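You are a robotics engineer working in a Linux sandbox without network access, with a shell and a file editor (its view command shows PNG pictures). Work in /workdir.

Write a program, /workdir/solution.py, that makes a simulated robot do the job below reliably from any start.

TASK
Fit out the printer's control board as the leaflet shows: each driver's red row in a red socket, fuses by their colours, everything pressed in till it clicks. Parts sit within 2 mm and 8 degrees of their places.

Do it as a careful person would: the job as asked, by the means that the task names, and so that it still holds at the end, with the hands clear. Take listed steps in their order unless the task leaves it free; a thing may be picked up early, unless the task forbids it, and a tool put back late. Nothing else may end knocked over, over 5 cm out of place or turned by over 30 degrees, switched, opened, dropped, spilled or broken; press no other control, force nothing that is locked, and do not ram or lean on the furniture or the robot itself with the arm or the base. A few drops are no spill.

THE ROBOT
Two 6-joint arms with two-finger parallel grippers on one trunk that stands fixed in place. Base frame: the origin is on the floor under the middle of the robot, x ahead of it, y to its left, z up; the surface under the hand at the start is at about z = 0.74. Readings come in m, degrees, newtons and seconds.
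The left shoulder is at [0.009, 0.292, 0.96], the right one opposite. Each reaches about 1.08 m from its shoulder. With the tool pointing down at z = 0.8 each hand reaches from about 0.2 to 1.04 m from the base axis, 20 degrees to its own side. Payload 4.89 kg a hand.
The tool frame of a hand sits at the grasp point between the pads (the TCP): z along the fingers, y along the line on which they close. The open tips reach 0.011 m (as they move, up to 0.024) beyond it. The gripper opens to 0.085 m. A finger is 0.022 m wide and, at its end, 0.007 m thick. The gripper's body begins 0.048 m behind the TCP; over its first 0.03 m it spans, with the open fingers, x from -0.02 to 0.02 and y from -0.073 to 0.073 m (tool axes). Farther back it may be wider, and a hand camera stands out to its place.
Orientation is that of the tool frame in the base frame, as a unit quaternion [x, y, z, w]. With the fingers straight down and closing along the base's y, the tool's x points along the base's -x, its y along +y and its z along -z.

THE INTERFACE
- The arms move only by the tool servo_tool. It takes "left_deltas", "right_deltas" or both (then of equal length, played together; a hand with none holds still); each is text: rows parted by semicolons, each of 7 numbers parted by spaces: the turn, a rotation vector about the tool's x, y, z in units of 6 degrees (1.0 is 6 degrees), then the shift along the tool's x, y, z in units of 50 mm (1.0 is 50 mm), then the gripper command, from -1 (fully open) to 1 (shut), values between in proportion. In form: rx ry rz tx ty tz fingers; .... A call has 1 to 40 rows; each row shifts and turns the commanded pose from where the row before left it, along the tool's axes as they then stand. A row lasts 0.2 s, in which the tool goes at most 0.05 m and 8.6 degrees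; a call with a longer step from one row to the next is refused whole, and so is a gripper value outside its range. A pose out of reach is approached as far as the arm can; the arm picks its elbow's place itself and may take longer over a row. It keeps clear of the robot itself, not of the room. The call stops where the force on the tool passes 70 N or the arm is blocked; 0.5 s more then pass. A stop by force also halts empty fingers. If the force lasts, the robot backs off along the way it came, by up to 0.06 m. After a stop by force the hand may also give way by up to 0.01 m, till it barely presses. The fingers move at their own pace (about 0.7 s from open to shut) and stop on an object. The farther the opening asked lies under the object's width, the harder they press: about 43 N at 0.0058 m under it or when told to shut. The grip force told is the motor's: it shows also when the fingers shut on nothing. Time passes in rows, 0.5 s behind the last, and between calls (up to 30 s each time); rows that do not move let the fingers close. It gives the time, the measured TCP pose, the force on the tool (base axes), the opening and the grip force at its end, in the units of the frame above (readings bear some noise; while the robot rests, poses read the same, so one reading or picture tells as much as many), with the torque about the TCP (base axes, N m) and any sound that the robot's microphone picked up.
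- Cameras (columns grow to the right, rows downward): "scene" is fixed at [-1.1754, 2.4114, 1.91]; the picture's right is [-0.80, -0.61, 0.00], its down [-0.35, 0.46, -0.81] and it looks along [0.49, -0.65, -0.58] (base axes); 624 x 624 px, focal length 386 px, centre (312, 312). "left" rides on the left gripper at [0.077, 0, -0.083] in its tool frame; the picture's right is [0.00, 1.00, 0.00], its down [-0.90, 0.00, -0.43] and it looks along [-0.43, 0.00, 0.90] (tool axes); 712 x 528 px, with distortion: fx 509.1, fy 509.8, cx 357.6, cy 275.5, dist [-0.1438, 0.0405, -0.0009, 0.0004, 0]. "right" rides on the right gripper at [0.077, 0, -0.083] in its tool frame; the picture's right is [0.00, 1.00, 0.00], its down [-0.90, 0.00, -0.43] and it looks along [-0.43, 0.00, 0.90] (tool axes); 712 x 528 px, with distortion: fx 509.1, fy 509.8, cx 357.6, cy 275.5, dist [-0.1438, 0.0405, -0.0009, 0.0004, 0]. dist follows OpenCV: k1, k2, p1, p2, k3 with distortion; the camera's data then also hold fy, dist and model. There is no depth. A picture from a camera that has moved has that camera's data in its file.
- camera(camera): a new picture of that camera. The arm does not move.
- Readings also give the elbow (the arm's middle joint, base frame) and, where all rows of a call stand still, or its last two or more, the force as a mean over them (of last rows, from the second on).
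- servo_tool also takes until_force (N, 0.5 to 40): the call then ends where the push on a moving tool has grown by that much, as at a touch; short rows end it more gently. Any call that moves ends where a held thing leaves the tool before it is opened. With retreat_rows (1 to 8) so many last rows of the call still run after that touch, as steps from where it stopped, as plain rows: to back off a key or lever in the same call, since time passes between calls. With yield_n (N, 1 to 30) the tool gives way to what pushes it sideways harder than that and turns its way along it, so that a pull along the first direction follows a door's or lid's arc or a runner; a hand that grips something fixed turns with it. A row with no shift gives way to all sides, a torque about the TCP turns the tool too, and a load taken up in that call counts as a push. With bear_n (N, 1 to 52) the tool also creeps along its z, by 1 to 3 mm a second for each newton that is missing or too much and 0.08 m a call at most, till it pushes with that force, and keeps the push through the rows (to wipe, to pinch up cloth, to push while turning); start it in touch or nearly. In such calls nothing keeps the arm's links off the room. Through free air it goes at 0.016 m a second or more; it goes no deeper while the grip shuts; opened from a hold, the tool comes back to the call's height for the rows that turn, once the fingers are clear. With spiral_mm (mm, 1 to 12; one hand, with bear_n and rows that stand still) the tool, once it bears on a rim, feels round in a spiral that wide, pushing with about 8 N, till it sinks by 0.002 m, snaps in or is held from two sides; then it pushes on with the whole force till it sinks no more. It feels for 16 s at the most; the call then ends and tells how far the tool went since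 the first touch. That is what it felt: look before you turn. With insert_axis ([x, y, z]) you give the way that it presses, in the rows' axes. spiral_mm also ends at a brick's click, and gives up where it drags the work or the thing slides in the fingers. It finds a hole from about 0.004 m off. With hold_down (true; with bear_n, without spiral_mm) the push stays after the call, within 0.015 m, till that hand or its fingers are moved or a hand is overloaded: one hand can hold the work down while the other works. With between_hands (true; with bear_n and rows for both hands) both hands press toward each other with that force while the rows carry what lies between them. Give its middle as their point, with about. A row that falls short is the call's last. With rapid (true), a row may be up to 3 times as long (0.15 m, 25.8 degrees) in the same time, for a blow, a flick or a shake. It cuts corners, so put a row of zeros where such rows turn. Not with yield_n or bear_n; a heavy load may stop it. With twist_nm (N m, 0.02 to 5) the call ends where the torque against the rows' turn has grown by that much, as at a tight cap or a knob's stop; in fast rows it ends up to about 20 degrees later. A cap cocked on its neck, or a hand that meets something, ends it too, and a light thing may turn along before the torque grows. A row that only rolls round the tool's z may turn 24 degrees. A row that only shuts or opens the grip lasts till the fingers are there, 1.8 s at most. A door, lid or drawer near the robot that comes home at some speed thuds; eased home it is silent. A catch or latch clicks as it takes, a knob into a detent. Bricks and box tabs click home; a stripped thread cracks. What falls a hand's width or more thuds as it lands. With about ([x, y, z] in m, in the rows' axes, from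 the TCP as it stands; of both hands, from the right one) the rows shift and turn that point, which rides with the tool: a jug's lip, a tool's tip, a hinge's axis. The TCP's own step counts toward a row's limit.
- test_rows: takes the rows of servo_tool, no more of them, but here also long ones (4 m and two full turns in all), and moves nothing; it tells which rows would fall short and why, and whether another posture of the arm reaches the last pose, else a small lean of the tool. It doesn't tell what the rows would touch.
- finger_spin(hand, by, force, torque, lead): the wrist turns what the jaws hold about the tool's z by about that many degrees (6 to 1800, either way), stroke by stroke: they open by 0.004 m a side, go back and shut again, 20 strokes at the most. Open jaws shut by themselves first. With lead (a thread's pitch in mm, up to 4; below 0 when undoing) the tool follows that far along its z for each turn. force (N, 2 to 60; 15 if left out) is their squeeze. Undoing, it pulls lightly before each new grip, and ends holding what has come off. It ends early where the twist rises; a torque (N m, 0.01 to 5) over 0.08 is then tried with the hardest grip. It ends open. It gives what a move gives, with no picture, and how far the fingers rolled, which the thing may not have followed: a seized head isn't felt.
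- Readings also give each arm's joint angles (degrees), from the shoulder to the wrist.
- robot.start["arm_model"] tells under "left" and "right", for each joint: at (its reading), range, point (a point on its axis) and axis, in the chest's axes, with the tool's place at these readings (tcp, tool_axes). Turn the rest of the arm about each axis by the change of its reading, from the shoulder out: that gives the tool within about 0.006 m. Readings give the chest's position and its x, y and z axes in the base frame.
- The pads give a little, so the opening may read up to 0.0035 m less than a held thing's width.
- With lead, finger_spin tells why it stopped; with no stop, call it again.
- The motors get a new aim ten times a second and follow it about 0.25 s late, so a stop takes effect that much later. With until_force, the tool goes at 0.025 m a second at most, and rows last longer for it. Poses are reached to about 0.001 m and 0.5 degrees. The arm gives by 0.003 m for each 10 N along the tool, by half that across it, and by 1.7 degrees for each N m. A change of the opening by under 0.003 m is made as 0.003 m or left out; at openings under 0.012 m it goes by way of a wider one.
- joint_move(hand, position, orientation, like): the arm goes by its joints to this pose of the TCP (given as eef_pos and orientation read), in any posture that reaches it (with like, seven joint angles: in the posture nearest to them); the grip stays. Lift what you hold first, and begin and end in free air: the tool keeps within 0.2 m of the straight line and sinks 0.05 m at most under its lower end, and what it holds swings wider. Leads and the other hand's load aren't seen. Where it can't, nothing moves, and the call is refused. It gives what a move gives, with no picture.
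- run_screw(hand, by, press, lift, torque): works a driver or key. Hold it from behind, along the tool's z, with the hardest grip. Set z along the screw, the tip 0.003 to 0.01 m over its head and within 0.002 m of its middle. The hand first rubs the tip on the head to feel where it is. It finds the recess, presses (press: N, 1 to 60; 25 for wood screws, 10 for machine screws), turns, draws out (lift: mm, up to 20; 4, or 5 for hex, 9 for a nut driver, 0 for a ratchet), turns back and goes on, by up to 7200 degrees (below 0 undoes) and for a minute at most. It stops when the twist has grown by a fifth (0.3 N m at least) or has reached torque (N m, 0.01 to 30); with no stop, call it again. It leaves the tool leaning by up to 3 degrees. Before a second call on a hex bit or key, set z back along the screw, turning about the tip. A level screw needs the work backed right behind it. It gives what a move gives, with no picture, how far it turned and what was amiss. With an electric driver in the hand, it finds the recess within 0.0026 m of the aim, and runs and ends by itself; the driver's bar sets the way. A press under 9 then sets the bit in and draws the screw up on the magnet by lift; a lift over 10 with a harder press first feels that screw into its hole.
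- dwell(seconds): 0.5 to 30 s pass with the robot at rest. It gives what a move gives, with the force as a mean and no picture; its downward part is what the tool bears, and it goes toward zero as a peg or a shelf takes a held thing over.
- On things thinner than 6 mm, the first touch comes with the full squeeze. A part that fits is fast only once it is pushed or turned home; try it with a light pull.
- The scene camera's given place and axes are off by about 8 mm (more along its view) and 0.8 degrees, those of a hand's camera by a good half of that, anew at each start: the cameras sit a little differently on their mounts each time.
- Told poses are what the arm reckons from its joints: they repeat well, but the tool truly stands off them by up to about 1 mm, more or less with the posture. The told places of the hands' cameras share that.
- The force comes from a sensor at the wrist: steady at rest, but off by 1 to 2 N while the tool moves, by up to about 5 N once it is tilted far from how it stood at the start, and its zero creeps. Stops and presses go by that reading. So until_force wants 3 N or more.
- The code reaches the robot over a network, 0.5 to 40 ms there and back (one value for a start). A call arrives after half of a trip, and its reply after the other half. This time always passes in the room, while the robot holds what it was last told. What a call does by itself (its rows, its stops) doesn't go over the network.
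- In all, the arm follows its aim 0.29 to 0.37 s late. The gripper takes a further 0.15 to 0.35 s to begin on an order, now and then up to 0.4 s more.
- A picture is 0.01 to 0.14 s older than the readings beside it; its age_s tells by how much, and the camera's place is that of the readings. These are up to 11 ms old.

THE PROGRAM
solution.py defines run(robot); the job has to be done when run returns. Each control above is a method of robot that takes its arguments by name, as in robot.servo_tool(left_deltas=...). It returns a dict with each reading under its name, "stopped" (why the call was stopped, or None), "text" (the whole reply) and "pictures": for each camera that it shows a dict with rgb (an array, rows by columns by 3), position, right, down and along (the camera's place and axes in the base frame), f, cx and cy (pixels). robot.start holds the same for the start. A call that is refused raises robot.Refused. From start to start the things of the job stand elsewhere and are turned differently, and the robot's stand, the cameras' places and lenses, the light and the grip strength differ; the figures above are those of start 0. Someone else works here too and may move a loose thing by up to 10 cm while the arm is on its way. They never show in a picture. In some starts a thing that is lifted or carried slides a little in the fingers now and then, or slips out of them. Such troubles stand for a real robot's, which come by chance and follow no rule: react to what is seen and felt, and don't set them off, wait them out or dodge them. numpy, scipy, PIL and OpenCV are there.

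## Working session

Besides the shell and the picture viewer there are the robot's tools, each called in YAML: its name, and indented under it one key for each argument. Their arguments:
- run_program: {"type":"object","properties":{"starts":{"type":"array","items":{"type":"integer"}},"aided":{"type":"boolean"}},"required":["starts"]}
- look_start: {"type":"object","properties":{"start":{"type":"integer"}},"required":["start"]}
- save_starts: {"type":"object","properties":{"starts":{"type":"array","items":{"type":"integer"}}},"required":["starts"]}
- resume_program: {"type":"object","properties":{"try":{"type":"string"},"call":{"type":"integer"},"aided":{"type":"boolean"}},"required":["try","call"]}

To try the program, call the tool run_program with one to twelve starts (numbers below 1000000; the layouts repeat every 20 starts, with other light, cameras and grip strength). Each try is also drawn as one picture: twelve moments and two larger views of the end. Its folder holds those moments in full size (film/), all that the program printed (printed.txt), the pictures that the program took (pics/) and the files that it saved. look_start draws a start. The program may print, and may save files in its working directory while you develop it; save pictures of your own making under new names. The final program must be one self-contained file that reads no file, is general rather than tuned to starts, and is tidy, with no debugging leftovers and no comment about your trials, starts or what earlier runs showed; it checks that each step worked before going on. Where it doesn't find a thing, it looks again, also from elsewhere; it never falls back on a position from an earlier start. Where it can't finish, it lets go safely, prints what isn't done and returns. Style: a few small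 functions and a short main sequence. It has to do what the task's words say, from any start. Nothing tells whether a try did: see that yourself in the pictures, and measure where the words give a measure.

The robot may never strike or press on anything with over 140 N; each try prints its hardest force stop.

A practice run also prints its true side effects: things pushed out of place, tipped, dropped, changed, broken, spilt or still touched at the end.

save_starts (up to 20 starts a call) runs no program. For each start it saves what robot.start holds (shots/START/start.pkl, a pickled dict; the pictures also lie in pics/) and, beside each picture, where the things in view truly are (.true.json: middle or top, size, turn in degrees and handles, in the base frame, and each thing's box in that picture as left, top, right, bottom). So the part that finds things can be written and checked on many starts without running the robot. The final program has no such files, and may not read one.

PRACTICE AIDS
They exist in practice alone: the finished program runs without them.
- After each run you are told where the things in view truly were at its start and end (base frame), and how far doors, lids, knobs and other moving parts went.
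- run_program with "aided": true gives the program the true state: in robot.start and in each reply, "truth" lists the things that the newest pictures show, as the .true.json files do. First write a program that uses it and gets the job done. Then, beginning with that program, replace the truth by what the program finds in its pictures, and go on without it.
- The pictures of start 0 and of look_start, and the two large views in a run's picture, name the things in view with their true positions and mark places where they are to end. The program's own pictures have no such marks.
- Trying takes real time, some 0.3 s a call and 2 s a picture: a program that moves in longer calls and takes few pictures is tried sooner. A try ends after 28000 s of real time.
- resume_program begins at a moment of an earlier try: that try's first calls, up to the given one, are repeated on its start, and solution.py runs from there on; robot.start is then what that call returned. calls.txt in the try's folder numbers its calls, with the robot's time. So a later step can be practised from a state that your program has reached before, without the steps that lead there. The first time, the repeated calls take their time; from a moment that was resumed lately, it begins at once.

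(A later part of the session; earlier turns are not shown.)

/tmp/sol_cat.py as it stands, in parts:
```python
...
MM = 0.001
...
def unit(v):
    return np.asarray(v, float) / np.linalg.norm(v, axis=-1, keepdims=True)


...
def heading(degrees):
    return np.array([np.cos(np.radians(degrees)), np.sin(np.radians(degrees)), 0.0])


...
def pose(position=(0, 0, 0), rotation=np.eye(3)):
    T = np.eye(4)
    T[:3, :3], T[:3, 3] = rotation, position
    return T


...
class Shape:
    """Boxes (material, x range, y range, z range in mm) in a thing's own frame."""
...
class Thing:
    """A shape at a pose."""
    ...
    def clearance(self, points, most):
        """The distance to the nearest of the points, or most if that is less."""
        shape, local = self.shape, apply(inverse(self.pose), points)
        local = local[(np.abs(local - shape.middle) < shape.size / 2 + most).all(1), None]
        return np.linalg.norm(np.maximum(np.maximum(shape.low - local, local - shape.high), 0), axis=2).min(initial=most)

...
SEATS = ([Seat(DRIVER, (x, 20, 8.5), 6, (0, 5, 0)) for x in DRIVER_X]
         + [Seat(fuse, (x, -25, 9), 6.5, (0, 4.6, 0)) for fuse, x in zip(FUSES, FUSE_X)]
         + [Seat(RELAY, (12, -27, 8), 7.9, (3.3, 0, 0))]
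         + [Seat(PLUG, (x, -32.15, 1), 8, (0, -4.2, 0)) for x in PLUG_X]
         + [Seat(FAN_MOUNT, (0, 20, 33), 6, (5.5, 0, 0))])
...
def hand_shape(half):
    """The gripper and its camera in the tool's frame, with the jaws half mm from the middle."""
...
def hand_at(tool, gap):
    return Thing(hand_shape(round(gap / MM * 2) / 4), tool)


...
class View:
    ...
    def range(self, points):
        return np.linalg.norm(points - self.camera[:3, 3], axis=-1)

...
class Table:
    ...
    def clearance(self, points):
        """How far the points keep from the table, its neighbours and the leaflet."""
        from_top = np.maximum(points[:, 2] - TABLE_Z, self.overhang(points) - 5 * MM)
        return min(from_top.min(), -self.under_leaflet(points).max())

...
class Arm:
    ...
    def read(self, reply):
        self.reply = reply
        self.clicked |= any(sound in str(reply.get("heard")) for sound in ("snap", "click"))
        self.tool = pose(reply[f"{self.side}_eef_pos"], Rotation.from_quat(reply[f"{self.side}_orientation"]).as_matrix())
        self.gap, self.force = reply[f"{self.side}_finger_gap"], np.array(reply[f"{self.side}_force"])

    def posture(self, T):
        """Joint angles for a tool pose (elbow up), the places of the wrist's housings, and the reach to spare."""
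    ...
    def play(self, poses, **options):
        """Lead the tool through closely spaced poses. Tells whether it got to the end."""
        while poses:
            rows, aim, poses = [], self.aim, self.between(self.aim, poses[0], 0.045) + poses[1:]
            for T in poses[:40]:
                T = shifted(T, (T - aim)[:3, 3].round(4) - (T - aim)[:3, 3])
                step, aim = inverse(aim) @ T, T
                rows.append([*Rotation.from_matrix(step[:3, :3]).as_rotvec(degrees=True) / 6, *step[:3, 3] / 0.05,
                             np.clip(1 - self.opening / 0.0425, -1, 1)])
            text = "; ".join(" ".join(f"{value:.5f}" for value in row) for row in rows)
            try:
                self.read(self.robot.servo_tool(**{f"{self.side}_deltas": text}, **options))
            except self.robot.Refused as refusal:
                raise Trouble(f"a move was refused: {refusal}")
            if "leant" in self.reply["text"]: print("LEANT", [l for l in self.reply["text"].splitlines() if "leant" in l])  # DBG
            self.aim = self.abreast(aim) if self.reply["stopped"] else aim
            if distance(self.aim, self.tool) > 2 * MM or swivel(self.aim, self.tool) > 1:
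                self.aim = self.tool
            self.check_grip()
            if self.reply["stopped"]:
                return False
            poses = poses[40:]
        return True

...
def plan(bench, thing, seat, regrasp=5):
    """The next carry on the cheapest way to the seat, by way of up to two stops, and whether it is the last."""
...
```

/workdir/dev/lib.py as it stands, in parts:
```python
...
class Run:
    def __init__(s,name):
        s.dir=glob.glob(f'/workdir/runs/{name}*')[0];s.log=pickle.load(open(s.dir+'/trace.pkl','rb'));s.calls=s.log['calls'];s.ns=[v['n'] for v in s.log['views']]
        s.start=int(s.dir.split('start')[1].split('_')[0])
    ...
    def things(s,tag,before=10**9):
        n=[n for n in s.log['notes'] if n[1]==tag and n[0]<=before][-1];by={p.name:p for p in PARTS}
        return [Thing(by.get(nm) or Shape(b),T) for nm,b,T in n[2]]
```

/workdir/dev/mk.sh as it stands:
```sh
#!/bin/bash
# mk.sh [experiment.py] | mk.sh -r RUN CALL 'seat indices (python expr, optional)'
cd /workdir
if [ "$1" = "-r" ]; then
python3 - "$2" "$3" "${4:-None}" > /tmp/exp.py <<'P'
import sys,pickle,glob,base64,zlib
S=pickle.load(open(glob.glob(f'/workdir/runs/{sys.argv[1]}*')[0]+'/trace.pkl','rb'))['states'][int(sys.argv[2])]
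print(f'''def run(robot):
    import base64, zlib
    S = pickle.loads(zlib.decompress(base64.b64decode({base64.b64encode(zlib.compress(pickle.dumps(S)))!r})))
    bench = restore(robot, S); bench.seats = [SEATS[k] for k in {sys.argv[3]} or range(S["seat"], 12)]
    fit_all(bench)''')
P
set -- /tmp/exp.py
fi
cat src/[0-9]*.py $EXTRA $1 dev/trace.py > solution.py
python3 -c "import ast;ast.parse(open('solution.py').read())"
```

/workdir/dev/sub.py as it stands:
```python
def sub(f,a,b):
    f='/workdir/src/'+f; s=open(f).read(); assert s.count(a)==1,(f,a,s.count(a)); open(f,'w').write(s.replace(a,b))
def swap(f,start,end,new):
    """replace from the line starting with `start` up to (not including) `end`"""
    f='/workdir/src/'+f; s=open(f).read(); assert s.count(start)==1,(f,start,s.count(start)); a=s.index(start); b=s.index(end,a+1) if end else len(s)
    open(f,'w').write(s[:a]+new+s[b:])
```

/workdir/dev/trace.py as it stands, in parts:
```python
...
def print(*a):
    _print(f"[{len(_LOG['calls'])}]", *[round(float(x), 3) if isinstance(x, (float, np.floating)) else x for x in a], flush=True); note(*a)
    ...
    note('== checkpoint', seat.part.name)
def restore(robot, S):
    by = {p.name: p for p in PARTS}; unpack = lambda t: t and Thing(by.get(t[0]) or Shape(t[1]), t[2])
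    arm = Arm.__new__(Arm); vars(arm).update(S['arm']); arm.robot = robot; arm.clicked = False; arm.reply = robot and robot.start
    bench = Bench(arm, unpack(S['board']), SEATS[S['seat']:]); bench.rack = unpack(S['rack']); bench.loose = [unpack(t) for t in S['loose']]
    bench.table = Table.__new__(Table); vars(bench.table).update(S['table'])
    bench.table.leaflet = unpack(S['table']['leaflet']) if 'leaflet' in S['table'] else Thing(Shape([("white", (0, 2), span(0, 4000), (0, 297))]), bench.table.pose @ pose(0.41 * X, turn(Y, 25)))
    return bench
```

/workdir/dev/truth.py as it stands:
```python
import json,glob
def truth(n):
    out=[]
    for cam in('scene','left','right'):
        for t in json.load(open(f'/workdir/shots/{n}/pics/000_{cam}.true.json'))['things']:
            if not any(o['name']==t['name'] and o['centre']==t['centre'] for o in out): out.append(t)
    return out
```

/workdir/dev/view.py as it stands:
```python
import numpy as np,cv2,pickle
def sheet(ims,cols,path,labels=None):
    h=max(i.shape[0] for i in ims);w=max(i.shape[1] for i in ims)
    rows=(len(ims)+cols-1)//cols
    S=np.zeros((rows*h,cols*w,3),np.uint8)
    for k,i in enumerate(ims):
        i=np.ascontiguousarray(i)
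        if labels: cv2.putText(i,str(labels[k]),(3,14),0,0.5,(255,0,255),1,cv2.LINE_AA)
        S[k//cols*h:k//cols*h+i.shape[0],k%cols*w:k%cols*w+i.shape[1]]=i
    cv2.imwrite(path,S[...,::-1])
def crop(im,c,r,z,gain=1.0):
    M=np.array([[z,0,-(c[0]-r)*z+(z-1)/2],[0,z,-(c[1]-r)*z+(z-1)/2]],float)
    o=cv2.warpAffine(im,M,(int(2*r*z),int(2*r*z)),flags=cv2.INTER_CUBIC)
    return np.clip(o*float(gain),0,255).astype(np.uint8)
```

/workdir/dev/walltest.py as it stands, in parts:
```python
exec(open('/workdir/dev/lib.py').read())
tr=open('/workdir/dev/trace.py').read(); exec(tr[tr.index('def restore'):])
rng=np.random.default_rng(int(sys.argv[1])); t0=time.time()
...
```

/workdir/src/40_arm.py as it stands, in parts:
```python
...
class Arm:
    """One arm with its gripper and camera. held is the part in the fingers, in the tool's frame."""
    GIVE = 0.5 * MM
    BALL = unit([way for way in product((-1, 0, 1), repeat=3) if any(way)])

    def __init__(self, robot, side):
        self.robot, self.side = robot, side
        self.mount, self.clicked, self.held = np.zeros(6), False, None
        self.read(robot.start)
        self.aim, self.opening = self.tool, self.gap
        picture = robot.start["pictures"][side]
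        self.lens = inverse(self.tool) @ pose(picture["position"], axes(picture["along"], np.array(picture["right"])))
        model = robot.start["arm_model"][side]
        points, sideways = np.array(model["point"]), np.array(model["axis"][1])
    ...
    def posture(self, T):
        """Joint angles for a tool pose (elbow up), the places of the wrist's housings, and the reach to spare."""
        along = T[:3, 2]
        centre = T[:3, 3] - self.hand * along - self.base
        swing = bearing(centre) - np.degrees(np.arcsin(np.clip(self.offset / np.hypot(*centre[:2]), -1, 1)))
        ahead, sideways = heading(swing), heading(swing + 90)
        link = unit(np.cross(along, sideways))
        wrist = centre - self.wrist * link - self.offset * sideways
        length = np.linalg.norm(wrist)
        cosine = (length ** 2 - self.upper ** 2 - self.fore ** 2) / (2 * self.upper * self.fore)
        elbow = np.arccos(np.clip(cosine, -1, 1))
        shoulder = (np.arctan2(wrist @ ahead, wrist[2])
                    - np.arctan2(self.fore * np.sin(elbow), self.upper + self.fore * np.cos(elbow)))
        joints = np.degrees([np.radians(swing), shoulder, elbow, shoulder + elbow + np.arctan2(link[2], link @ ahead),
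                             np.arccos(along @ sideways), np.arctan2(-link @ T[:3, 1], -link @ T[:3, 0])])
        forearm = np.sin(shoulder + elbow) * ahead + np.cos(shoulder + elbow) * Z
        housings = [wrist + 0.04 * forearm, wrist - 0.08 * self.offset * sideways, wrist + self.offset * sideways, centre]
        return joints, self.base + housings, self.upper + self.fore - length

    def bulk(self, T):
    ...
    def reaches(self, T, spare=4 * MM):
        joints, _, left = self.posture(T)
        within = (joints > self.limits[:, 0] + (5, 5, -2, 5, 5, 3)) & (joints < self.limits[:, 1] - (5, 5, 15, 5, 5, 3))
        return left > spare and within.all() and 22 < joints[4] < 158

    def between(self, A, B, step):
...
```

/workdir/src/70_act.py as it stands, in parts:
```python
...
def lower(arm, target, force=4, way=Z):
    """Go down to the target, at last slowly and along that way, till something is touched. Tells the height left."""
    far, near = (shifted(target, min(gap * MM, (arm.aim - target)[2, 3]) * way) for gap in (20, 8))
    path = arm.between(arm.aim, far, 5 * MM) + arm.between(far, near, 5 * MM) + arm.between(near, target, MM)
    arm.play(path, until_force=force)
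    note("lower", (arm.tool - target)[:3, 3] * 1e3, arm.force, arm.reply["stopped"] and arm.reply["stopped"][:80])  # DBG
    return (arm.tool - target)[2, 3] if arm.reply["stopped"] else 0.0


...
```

```bash
cd /workdir && cat > dev/selfeval.py <<'E'
exec(open('/workdir/dev/lib.py').read())
tr=open('/workdir/dev/trace.py').read(); exec(tr[tr.index('def restore'):])
import os,re,collections
def gapto(arm,T,gap):
    j,h,_=arm.posture(T); wrist=h[1]-arm.base+0.08*arm.offset*heading(j[0]+90)+arm.base; f=unit(h[0]-wrist)
    return Thing(Shape(hand_at(T,gap).shape.boxes),T).clearance(wrist-np.linspace(0,0.39,40)[:,None]*f,0.3),j
why=collections.Counter()
for d in sorted(sum([glob.glob('/workdir/runs/'+p) for p in sys.argv[1:]],[])):
    try: R=Run(os.path.basename(d)); arm=restore(None,list(R.log['states'].values())[0]).arm
    except Exception: continue
    s=arm.side; out=[]
    for i,(n,k,r) in enumerate(R.calls):
        if n!='servo_tool' or s+'_deltas' not in k: continue
        T=pose(r[s+'_eef_pos'],Rotation.from_quat(r[s+'_orientation']).as_matrix())
        a,j=gapto(arm,T,r[s+'_finger_gap']); out.append((gapto(arm,T,0.085)[0],a,i+1,j[3],j[4]))
        for l in r['text'].splitlines():
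            if 'out of reach' in l: why[d[-11:]+' '+re.sub(r'[\d.]+','#',l[l.find('('):])[:60]]+=1
    o=min(out); print(d[-11:],f'open {o[0]*1e3:.0f} actual {o[1]*1e3:.0f} @{o[2]} j5 {o[3]:.0f} j6 {o[4]:.0f};',end=' ')
    if d.endswith('042_start54'): print([(x[2],round(x[0]*1e3),round(x[1]*1e3)) for x in out if x[2] in (326,330,504,508)])
print(); print(why)
E
python3 dev/selfeval.py '042*' '040*' '039*' '031*' '029*'
```

```text
029_start24 open 74 actual 74 @20 j5 118 j6 140; 029_start26 open 75 actual 75 @21 j5 144 j6 138; 029_start28 open 40 actual 40 @646 j5 110 j6 134; 029_start32 open 53 actual 53 @776 j5 83 j6 128; 029_start33 open 77 actual 77 @18 j5 148 j6 137; 029_start35 open 33 actual 33 @784 j5 68 j6 140; 031_start10 open 20 actual 20 @714 j5 97 j6 147; 031_start17 open 56 actual 56 @27 j5 86 j6 129; 031_start18 open 89 actual 89 @261 j5 70 j6 110; 031_start19 open 89 actual 89 @63 j5 246 j6 121; 031_start26 open 42 actual 42 @17 j5 81 j6 138; /031_start3 open 56 actual 76 @663 j5 178 j6 150; 039_start20 open 74 actual 74 @20 j5 115 j6 140; 039_start22 open 86 actual 86 @397 j5 250 j6 121; 039_start27 open 44 actual 44 @17 j5 81 j6 138; 039_start29 open 44 actual 44 @821 j5 92 j6 133; 039_start36 open 60 actual 69 @403 j5 98 j6 148; 039_start38 open 90 actual 90 @318 j5 85 j6 110; 040_start41 open 38 actual 38 @706 j5 71 j6 137; 040_start43 open 55 actual 75 @641 j5 174 j6 150; 040_start44 open 77 actual 77 @21 j5 148 j6 137; 040_start45 open 45 actual 55 @573 j5 223 j6 22; 040_start46 open 38 actual 38 @537 j5 93 j6 143; 040_start48 open 60 actual 61 @807 j5 251 j6 143; 040_start50 open 20 actual 20 @668 j5 98 j6 147; 040_start51 open 44 actual 44 @720 j5 102 j6 132; 042_start52 open 70 actual 70 @720 j5 48 j6 117; 042_start53 open 77 actual 77 @18 j5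 148 j6 137; 042_start54 open 32 actual 32 @634 j5 266 j6 36; [(326, 43, 48), (330, 44, 51), (504, 43, 47), (508, 43, 50)]
042_start55 open 30 actual 30 @883 j5 79 j6 141; 042_start57 open 83 actual 83 @514 j5 239 j6 129; 042_start59 open 88 actual 88 @71 j5 246 j6 122; 042_start60 open 74 actual 74 @20 j5 113 j6 140; 042_start62 open 38 actual 38 @227 j5 54 j6 135; 042_start66 open 84 actual 84 @164 j5 233 j6 131; 042_start67 open 44 actual 44 @17 j5 78 j6 138; 
Counter({"042_start54 (row #: the arm would meet the robot's body; short by # m an": 14, "/031_start3 (row #: the arm would meet the robot's body; short by # m an": 1, "040_start43 (row #: the arm would meet the robot's body; short by # m an": 1, "040_start45 (row #: the arm would meet the robot's body; short by # m an": 1})
```

```bash
cd /workdir && cat > dev/selfeval.py <<'E'
exec(open('/workdir/dev/lib.py').read())
tr=open('/workdir/dev/trace.py').read(); exec(tr[tr.index('def restore'):])
import os,re,collections
B=hand_shape(42.5).boxes; GR=Shape(B[:10]); CA=Shape(B[10:])
def gapto(arm,T):
    j,h,_=arm.posture(T); wrist=h[1]+0.08*arm.offset*heading(j[0]+90); f=unit(h[0]-wrist); t=np.linspace(0,0.39,40); pts=wrist-t[:,None]*f
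    return Thing(GR,T).clearance(pts,0.3),Thing(CA,T).clearance(pts,0.3),j
rows=[]
for d in sorted(sum([glob.glob('/workdir/runs/'+p) for p in sys.argv[1:]],[])):
    try: R=Run(os.path.basename(d)); arm=restore(None,list(R.log['states'].values())[0]).arm
    except Exception: continue
    s=arm.side
    for i,(n,k,r) in enumerate(R.calls):
        if n!='servo_tool' or s+'_deltas' not in k: continue
        T=pose(r[s+'_eef_pos'],Rotation.from_quat(r[s+'_orientation']).as_matrix())
        g,c,j=gapto(arm,T); m=[l for l in r['text'].splitlines() if 'out of reach' in l]
        rows.append((g,c,j[3],j[4] if s=='left' else 180-j[4],j[5],bool(m),d[-11:],i+1,r[s+'_finger_gap'],m))
G=np.array([r[:2] for r in rows]); print(len(rows),'gripper <',[(t,int((G[:,0]<t*MM).sum())) for t in (50,60,70,80,90,100)],'camera <',[(t,int((G[:,1]<t*MM).sum())) for t in (30,40,50,60,70)])
seen=set()
for r in sorted(rows):
    if (r[0]<0.085 or r[5]) and (r[6],r[5],round(r[0]*100)) not in seen:
        seen.add((r[6],r[5],round(r[0]*100))); print(f'{r[6]}@{r[7]} grip {r[0]*1e3:.0f} cam {r[1]*1e3:.0f} j5 {r[2]:.0f} toward {r[3]:.0f} j7 {r[4]:.0f} gap {r[8]*1e3:.0f}',re.sub(r'.*?: row (.*?) \(.*short by',r'\1 short',r[9][0])[:50] if r[5] else '')
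E
python3 dev/selfeval.py '042*' '040*' '039*' '031*' '029*' '028*' '034*' '035*'
```

```text
26293 gripper < [(50, 174), (60, 241), (70, 282), (80, 327), (90, 1159), (100, 1918)] camera < [(30, 9), (40, 61), (50, 87), (60, 109), (70, 148)]
042_start54@634 grip 32 cam 33 j5 266 toward 36 j7 -160 gap 26 
042_start54@824 grip 34 cam 37 j5 266 toward 36 j7 -162 gap 29 18 short 0.005 m and 0.0 degrees)
042_start54@703 grip 36 cam 39 j5 265 toward 37 j7 -160 gap 19 
042_start54@253 grip 38 cam 58 j5 251 toward 27 j7 29 gap 15 29 short 0.002 m and 4.0 degrees)
040_start45@573 grip 45 cam 68 j5 223 toward 22 j7 -152 gap 19 
042_start54@509 grip 46 cam 72 j5 239 toward 26 j7 -155 gap 54 
/028_start2@227 grip 46 cam 70 j5 220 toward 23 j7 30 gap 27 
028_start25@227 grip 46 cam 70 j5 220 toward 23 j7 30 gap 27 
/028_start2@478 grip 49 cam 76 j5 210 toward 25 j7 -147 gap 26 15 short 0.004 m and 0.0 degrees)
028_start25@478 grip 49 cam 76 j5 210 toward 25 j7 -147 gap 26 15 short 0.004 m and 0.0 degrees)
040_start45@571 grip 50 cam 72 j5 211 toward 24 j7 -151 gap 26 16 short 0.001 m and 4.0 degrees)
028_start34@593 grip 52 cam 72 j5 220 toward 26 j7 -154 gap 22 
035_start16@449 grip 54 cam 85 j5 94 toward 29 j7 100 gap 30 
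042_start54@455 grip 54 cam 83 j5 236 toward 31 j7 -153 gap 26 15 short 0.003 m and 7.0 degrees)
040_start43@641 grip 55 cam 97 j5 174 toward 30 j7 117 gap 28 
/031_start3@663 grip 56 cam 100 j5 178 toward 30 j7 121 gap 28 
042_start54@633 grip 56 cam 75 j5 253 toward 37 j7 -159 gap 26 
042_start54@823 grip 56 cam 76 j5 253 toward 37 j7 -161 gap 29 14 short 0.001 m and 3.0 degrees)
040_start43@640 grip 60 cam 99 j5 161 toward 34 j7 117 gap 28 20 short 0.001 m and 4.0 degrees)
040_start48@807 grip 60 cam 83 j5 251 toward 37 j7 164 gap 29 
028_start16@317 grip 60 cam 86 j5 101 toward 33 j7 100 gap 30 
/031_start3@662 grip 60 cam 100 j5 164 toward 33 j7 119 gap 28 23 short 0.001 m and 3.0 degrees)
029_start28@596 grip 60 cam 80 j5 252 toward 37 j7 -16 gap 22 
028_start34@641 grip 60 cam 98 j5 201 toward 34 j7 41 gap 20 
040_start41@642 grip 60 cam 49 j5 112 toward 28 j7 71 gap 27 
039_start36@403 grip 60 cam 84 j5 98 toward 32 j7 98 gap 30 
040_start45@193 grip 61 cam 98 j5 195 toward 35 j7 -142 gap 20 
028_start21@651 grip 61 cam 48 j5 110 toward 28 j7 71 gap 28 
040_start48@806 grip 65 cam 84 j5 243 toward 37 j7 164 gap 29 
029_start28@594 grip 65 cam 80 j5 244 toward 37 j7 -16 gap 29 
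/028_start2@168 grip 71 cam 108 j5 188 toward 40 j7 -138 gap 20 
028_start25@168 grip 71 cam 108 j5 188 toward 40 j7 -138 gap 20 
039_start29@20 grip 74 cam 77 j5 108 toward 40 j7 91 gap 85 
039_start20@20 grip 74 cam 81 j5 115 toward 40 j7 94 gap 85 
034_start12@21 grip 74 cam 81 j5 117 toward 40 j7 94 gap 85 
029_start24@20 grip 74 cam 80 j5 118 toward 40 j7 93 gap 85 
042_start60@20 grip 74 cam 81 j5 113 toward 40 j7 93 gap 85 
040_start41@20 grip 74 cam 83 j5 110 toward 40 j7 95 gap 85 
040_start46@541 grip 74 cam 38 j5 91 toward 37 j7 67 gap 26 
028_start21@20 grip 75 cam 83 j5 111 toward 40 j7 95 gap 85 
029_start26@21 grip 75 cam 103 j5 144 toward 42 j7 113 gap 85 
/031_start3@20 grip 75 cam 103 j5 143 toward 42 j7 113 gap 85 
031_start10@24 grip 75 cam 86 j5 127 toward 40 j7 98 gap 85 
040_start46@18 grip 76 cam 103 j5 144 toward 42 j7 113 gap 85 
034_start13@66 grip 76 cam 77 j5 138 toward 42 j7 91 gap 27 
042_start55@21 grip 76 cam 87 j5 129 toward 40 j7 98 gap 85 
029_start35@21 grip 76 cam 87 j5 128 toward 40 j7 98 gap 85 
040_start48@18 grip 76 cam 104 j5 143 toward 43 j7 114 gap 85 
035_start15@21 grip 76 cam 88 j5 129 toward 41 j7 99 gap 85 
039_start36@21 grip 76 cam 89 j5 132 toward 40 j7 100 gap 85 
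029_start33@18 grip 77 cam 106 j5 148 toward 43 j7 117 gap 85 
040_start50@669 grip 77 cam 21 j5 109 toward 33 j7 53 gap 27 
042_start53@18 grip 77 cam 107 j5 148 toward 43 j7 117 gap 85 
040_start44@21 grip 77 cam 106 j5 148 toward 43 j7 116 gap 85 
040_start51@18 grip 77 cam 107 j5 147 toward 43 j7 117 gap 85 
042_start52@18 grip 78 cam 108 j5 146 toward 44 j7 118 gap 85 
039_start27@17 grip 80 cam 44 j5 81 toward 42 j7 70 gap 85 
028_start16@18 grip 80 cam 112 j5 157 toward 45 j7 122 gap 85 
035_start16@18 grip 80 cam 112 j5 158 toward 45 j7 122 gap 85 
042_start67@17 grip 80 cam 44 j5 78 toward 42 j7 70 gap 85 
029_start28@17 grip 81 cam 42 j5 80 toward 42 j7 69 gap 85 
031_start26@17 grip 81 cam 42 j5 81 toward 42 j7 68 gap 85 
042_start57@514 grip 83 cam 106 j5 239 toward 51 j7 171 gap 19 
042_start66@164 grip 84 cam 103 j5 233 toward 49 j7 170 gap 16 
035_start13@188 grip 84 cam 103 j5 232 toward 49 j7 170 gap 27 
031_start17@500 grip 84 cam 108 j5 241 toward 53 j7 172 gap 19 
039_start20@64 grip 85 cam 98 j5 235 toward 51 j7 -10 gap 28 
042_start60@66 grip 85 cam 98 j5 236 toward 51 j7 -10 gap 20 
040_start43@131 grip 85 cam 99 j5 235 toward 51 j7 -10 gap 27 
```

```bash
cd /workdir && grep -h "\] lower .* None$" runs/04[02]*/notes.txt runs/039*/notes.txt runs/031*/notes.txt | sed 's/\] \[.*//; s/.*lower \[//' | awk '{print int($3+100.5)-100}' | sort -n | uniq -c | tr '\n' ';'; echo; python3 - <<'E'
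exec(open('dev/sub.py').read())
sub('40_arm.py','''    BALL = unit([way for way in product((-1, 0, 1), repeat=3) if any(way)])
''','''    BALL = unit([way for way in product((-1, 0, 1), repeat=3) if any(way)])
    OPEN_GRIPPER = Shape(hand_shape(42.5).boxes[:10])
''')
sub('40_arm.py','''"""Joint angles for a tool pose (elbow up), the places of the wrist's housings, and the reach to spare."""''','''"""For a tool pose: joint angles (elbow up), the wrist's housings, the forearm's axis, and the reach to spare."""''')
sub('40_arm.py','''        return joints, self.base + housings, self.upper + self.fore - length
''','''        axis = wrist - np.arange(0, 0.25, 0.015)[:, None] * forearm
        return joints, self.base + housings, self.base + axis, self.upper + self.fore - length
''')
sub('40_arm.py','''        joints, _, left = self.posture(T)
''','''        """Whether the arm can take the pose, and open its fingers there without meeting its own forearm."""
        joints, _, forearm, left = self.posture(T)
''')
sub('40_arm.py','''        return left > spare and within.all() and 22 < joints[4] < 158
''','''        return (left > spare and within.all() and 22 < joints[4] < 158
                and Thing(self.OPEN_GRIPPER, T).clearance(forearm, 0.07) > 0.064)
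''')
sub('70_act.py','''    return (arm.tool - target)[2, 3] if arm.reply["stopped"] else 0.0
''','''    return (arm.tool - target)[2, 3]
''')
E
grep -n "posture(" src/*.py dev/*.py | cut -c1-140; cat dev/movetest.py | cut -c1-200
```

```text
     11 -2;    267 -1;    547 0;    143 1;     50 2;      4 3;      1 17;      3 18;      1 29;      1 66;      1 109;      1 113;
src/40_arm.py:31:    def posture(self, T):
src/40_arm.py:53:        return (self.posture(T)[1][:, None] + 0.05 * self.BALL).reshape(-1, 3)
src/40_arm.py:57:        joints, _, forearm, left = self.posture(T)
src/40_arm.py:64:        rolls = [self.posture(T)[0][5] for T in (A, B)]
src/40_arm.py:71:                roll = self.posture(T)[0][5] - (1 - t) * rolls[0] - t * rolls[1]
dev/e6.py:12:        j, h, _ = arm.posture(arm.tool)
dev/selfeval.py:6:    j,h,_=arm.posture(T); wrist=h[1]+0.08*arm.offset*heading(j[0]+90); f=unit(h[0]-wrist); t=np.linspace(0,0.39,40); pts=w
# parts moved as the other worker does: is there a plan?
exec(open('/workdir/dev/lib.py').read())
tr=open('/workdir/dev/trace.py').read(); exec(tr[tr.index('def restore'):])
ALL=pickle.load(open('dev/scenes2.pkl','rb')); rng=np.random.default_rng(int(sys.argv[1])); bad=N=easy=0
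for n in map(int,sys.argv[2:]):
    for trial in range(40):
        b=restore(None,ALL[n]); k=rng.integers(12); seat=SEATS[k]; later=[s.part for s in SEATS[k:]]
        keepers=[]
        for t in sorted(b.loose,key=lambda t:-apply(inverse(b.table.pose),t.middle)[0]):
            if sum(q.shape is t.shape for q in keepers)<later.count(t.shape): keepers.append(t)
        old=[t for t in keepers if t.shape is seat.part][-1]; b.loose=[t for t in keepers if t is not old]
        for _ in range(200):
            th=old.at(nudged(old.pose,np.r_[0,0,rng.uniform(-0.5,0.5),rng.uniform(0.06,0.1)*heading(rng.uniform(0,360))],old.middle))
            loc=apply(inverse(b.table.pose),th.corners)
            if th.room(b.scene(),0.02)>0.01 and loc[:,0].min()>0.02 and loc[:,1].min()>b.table.ends[0]+0.02 and b.table.under_leaflet(th.corners).max()<-0.02 and not b.table.cluttered(th.corners) and 
        reach=np.hypot(*(th.middle-b.arm.base)[:2]); N+=1
        if reach<0.93 and th.room(b.scene(),0.03)>0.02 and seat.part is not FAN_MOUNT: easy+=1; continue
        b.loose.append(th)
        try: c,last=plan(b,th,seat); c.cost>33 and print(n,seat.part.name,f'reach {reach:.2f} cost {c.cost:.0f}',flush=True)
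        except Trouble as e: bad+=1; print('FAIL',n,show(th)[:50],f'gap {th.room(b.scene(th),0.1)*1e3:.0f} leaflet {-b.table.under_leaflet(th.corners).max()/2.4*1e3:.0f} reach {reach:.2f}',e,flush=Tru
print('bad',bad,'of',N,'skipped',easy)
```

```bash
cd /workdir && cat > dev/replan.py <<'E'
# re-plan the recorded steps whose poses the present reach test refuses, following the whole chain of stops
exec(open('/workdir/dev/lib.py').read())
tr=open('/workdir/dev/trace.py').read(); exec(tr[tr.index('def restore'):])
import os,re
for d in sorted(sum([glob.glob('/workdir/runs/'+p) for p in sys.argv[1:]],[])):
    R=Run(os.path.basename(d)); ks=sorted(R.log['states']); notes=open(d+'/notes.txt').read(); done=set()
    for a,z in zip(ks,ks[1:]+[len(R.calls)]):
        S=R.log['states'][a]; b=restore(None,S); arm=b.arm; s=arm.side
        Ts=[pose(r[s+'_eef_pos'],Rotation.from_quat(r[s+'_orientation']).as_matrix()) for n,k,r in R.calls[a:z] if n=='servo_tool']
        if S['seat'] in done or all(Thing(arm.OPEN_GRIPPER,T).clearance(arm.posture(T)[2],0.07)>0.064 for T in Ts): continue
        done.add(S['seat']); a=min(k for k in ks if R.log['states'][k]['seat']==S['seat']); b=restore(None,R.log['states'][a]); seat=SEATS[S['seat']]
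        ins=[n for n in R.log['notes'] if n[1]=='inspect' and n[0]>a and n[2]]
        th=R.things('inspect',ins[0][0])[0]; b.loose=[t for t in b.loose if np.linalg.norm(t.middle-th.middle)>0.012]
        old=[float(m[2]) for m in re.finditer(r'\[(\d+)\] plan ([\d.]+)',notes) if int(m[1])>a][0]; out=[]
        try:
            for _ in range(4):
                b.loose.append(th); c,last=plan(b,th,seat); b.loose.remove(th); out.append(round(c.cost,1)); th=c.goal
                if last: break
        except Trouble as e: out.append(str(e))
        print(d[-11:],a,seat.part.name,'old',old,'new',*out,flush=True)
E
(python3 dev/replan.py '042*' '040*' > /tmp/a1.txt 2>&1 &) ; timeout 560 python3 dev/replan.py '039*' '031*' '035*' '034*' > /tmp/a2.txt 2>&1; sleep 100; cat /tmp/a1.txt /tmp/a2.txt
```

```text
040_start41 445 blue fuse old 16.369 new 18.0 5.4
040_start41 634 plug old 23.649 new 23.8 3.1
040_start43 633 plug old 9.011 new 9.2 0.4
040_start45 41 driver old 11.278 new 17.5 11.5 0.3
040_start45 117 driver old 11.274 new 17.5 11.5 0.3
040_start45 180 driver old 11.277 new 17.5 11.5 0.3
040_start45 243 driver old 11.268 new 17.5 11.5 0.3
040_start45 306 driver old 11.281 new 17.5 11.5 0.3
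040_start45 420 red fuse old 11.648 new 12.4 5.8
040_start45 485 blue fuse old 27.244 new 28.1 6.0
040_start45 546 yellow fuse old 11.653 new 12.4 5.9
040_start45 610 relay old 8.738 new 9.2 4.2
040_start45 679 plug old 10.131 new 11.1 0.4
040_start48 795 relay old 3.767 new 3.9
042_start54 48 driver old 11.283 new 11.3 0.3
042_start54 119 driver old 11.226 new 11.2 0.3
042_start54 221 driver old 11.275 new 11.3 0.3
042_start54 301 driver old 17.146 new 17.1 11.1 0.3
042_start54 431 red fuse old 11.65 new 11.6 5.1
042_start54 608 blue fuse old 11.698 new 11.7 5.2
042_start54 674 yellow fuse old 11.681 new 11.6 5.1
042_start54 740 relay old 8.922 new 8.7 3.7
042_start54 915 plug old 9.948 new 9.9 0.4
/031_start3 655 plug old 9.011 new 9.2 0.4
035_start16 441 driver old 26.35 new 30.9 11.2 0.3
039_start36 395 driver old 28.127 new 31.2 11.3 0.3
```

```bash
cd /workdir && python3 - <<'E'
exec(open('dev/sub.py').read())
sub('40_arm.py','''        return (left > spare and within.all() and 22 < joints[4] < 158
                and Thing(self.OPEN_GRIPPER, T).clearance(forearm, 0.07) > 0.064)
''','''        return (left > spare and within.all() and 22 < joints[4] < 158
                and Thing(self.OPEN_GRIPPER, T).clearance(forearm, 0.08) > 0.06 + spare)
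''')
E
(python3 dev/replan.py '040_start45' '040_start41' > /tmp/a1.txt 2>&1 &) ; timeout 560 python3 dev/replan.py '042*' '039*' '035_start16' > /tmp/a2.txt 2>&1; sleep 45; cat /tmp/a1.txt /tmp/a2.txt | cut -c5-; for r in 54 60 55; do awk -F'[][]' '/in the way/{print}' runs/042_start$r/notes.txt | cut -c1-100; done; awk -F'[][]' '$2>=302 && $2<=316' runs/042_start60/notes.txt | cut -c1-150;  awk -F'[][]' '$2>=746 && $2<=757' runs/042_start54/notes.txt | cut -c1-150
```

```text
start41 445 blue fuse old 16.369 new 18.0 5.4
start41 634 plug old 23.649 new 24.0 3.1
start45 41 driver old 11.278 new 13.3 0.3
start45 117 driver old 11.274 new 13.3 0.3
start45 180 driver old 11.277 new 13.3 0.3
start45 243 driver old 11.268 new 13.3 0.3
start45 306 driver old 11.281 new 13.3 0.3
start45 420 red fuse old 11.648 new 11.7 5.1
start45 485 blue fuse old 27.244 new 27.2 5.2
start45 546 yellow fuse old 11.653 new 11.7 5.2
start45 610 relay old 8.738 new 8.9 3.9
start45 679 plug old 10.131 new 11.0 0.4
start16 441 driver old 26.35 new 30.9 11.2 0.3
start36 395 driver old 28.127 new 31.2 11.3 0.3
start54 48 driver old 11.283 new 11.3 0.3
start54 119 driver old 11.226 new 11.2 0.3
start54 221 driver old 11.275 new 11.3 0.3
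start54 301 driver old 17.146 new 17.1 11.1 0.3
start54 431 red fuse old 11.65 new 11.6 5.1
start54 608 blue fuse old 11.698 new 11.7 5.2
start54 674 yellow fuse old 11.681 new 11.6 5.1
start54 740 relay old 8.922 new 8.7 3.7
start54 915 plug old 9.948 new 9.9 0.4
[755] relay: something is in the way on the table
[314] driver: something is in the way on the table
[306] raw 0.997 driver [872.73 -17.84 745.09] tilt 101.8 xz 0.98 yz -0.00 yaw -43.7 low -2.3
[306] inspect 0.997 driver [872.73 -17.84 747.34] tilt 101.8 xz 0.98 yz -0.00 yaw -43.7 low 0.0 [-1.11  2.28  0.07]
[306] plan 17.143 20.3 0.184 0.0 driver [663.64 -64.07 747.33] tilt 102.0 xz 0.98 yz 0.00 yaw 179.5 low 0.0
[308] lower [-0.59  0.32  0.12] [0.8 0.8 0.3] None
[310] closed 20.4 20.3 [0.9 1.2 0.7] [-0.59  0.32  0.22] 37.0
[311] load [-0.4  0.1  0.5]
[314] lower [-0.72  1.   13.7 ] [0.9 1.2 0.8] stopped in row 4 (right hand): the force on the tool changed by as much as was a
[314] driver: something is in the way on the table
[746] raw 1.017 relay [541.96 395.16 748.6 ] tilt 90.2 xz 0.01 yz 1.00 yaw 68.2 low 0.7
[746] inspect 1.017 relay [541.96 395.16 747.86] tilt 90.2 xz 0.01 yz 1.00 yaw 68.2 low 0.0 [-0.89  0.51  0.1 ]
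[746] plan 8.922 22.0 0.363 0.0 relay [515.76 494.67 747.75] tilt 90.0 xz 0.00 yz 1.00 yaw -124.8 low 0.0
[749] lower [-2.35  0.58 -0.2 ] [ 0.6 -0.4  0.3] None
[751] closed 22.0 22.0 [-0.1 -0.7  0.8] [-2.35  0.58 -0.2 ] 50.8
[752] load [ 0.1 -0.5  0.9]
[755] lower [ 1.01  0.26 12.71] [0.7 0.4 1. ] stopped in row 4 (left hand): the force on the tool changed by as much as was as
[755] relay: something is in the way on the table
```

```bash
cd /workdir && python3 - <<'E'
exec(open('/workdir/dev/lib.py').read())
for run,calls,at in (('042_start60',(312,313,314),(.664,-.064)),('042_start54',(753,754,755),(.516,.495))):
    R=Run(run)
    for i in calls: print(run,i,[(x['name'],x['centre'],x['yaw'],x['tilt']) for x in R.calls[i-1][2].get('truth',[]) if np.hypot(x['centre'][0]-at[0],x['centre'][1]-at[1])<0.04])
E
cp -r src bak/src_043; dev/mk.sh
```

```text
042_start60 312 []
042_start60 313 [('stepper driver', [0.676, -0.063, 0.747], -180.0, 102)]
042_start60 314 [('stepper driver', [0.676, -0.063, 0.747], -179.0, 102)]
042_start54 753 []
042_start54 754 [('relay', [0.511, 0.487, 0.749], -35.0, 90)]
042_start54 755 [('relay', [0.511, 0.487, 0.748], -35.0, 90)]
```

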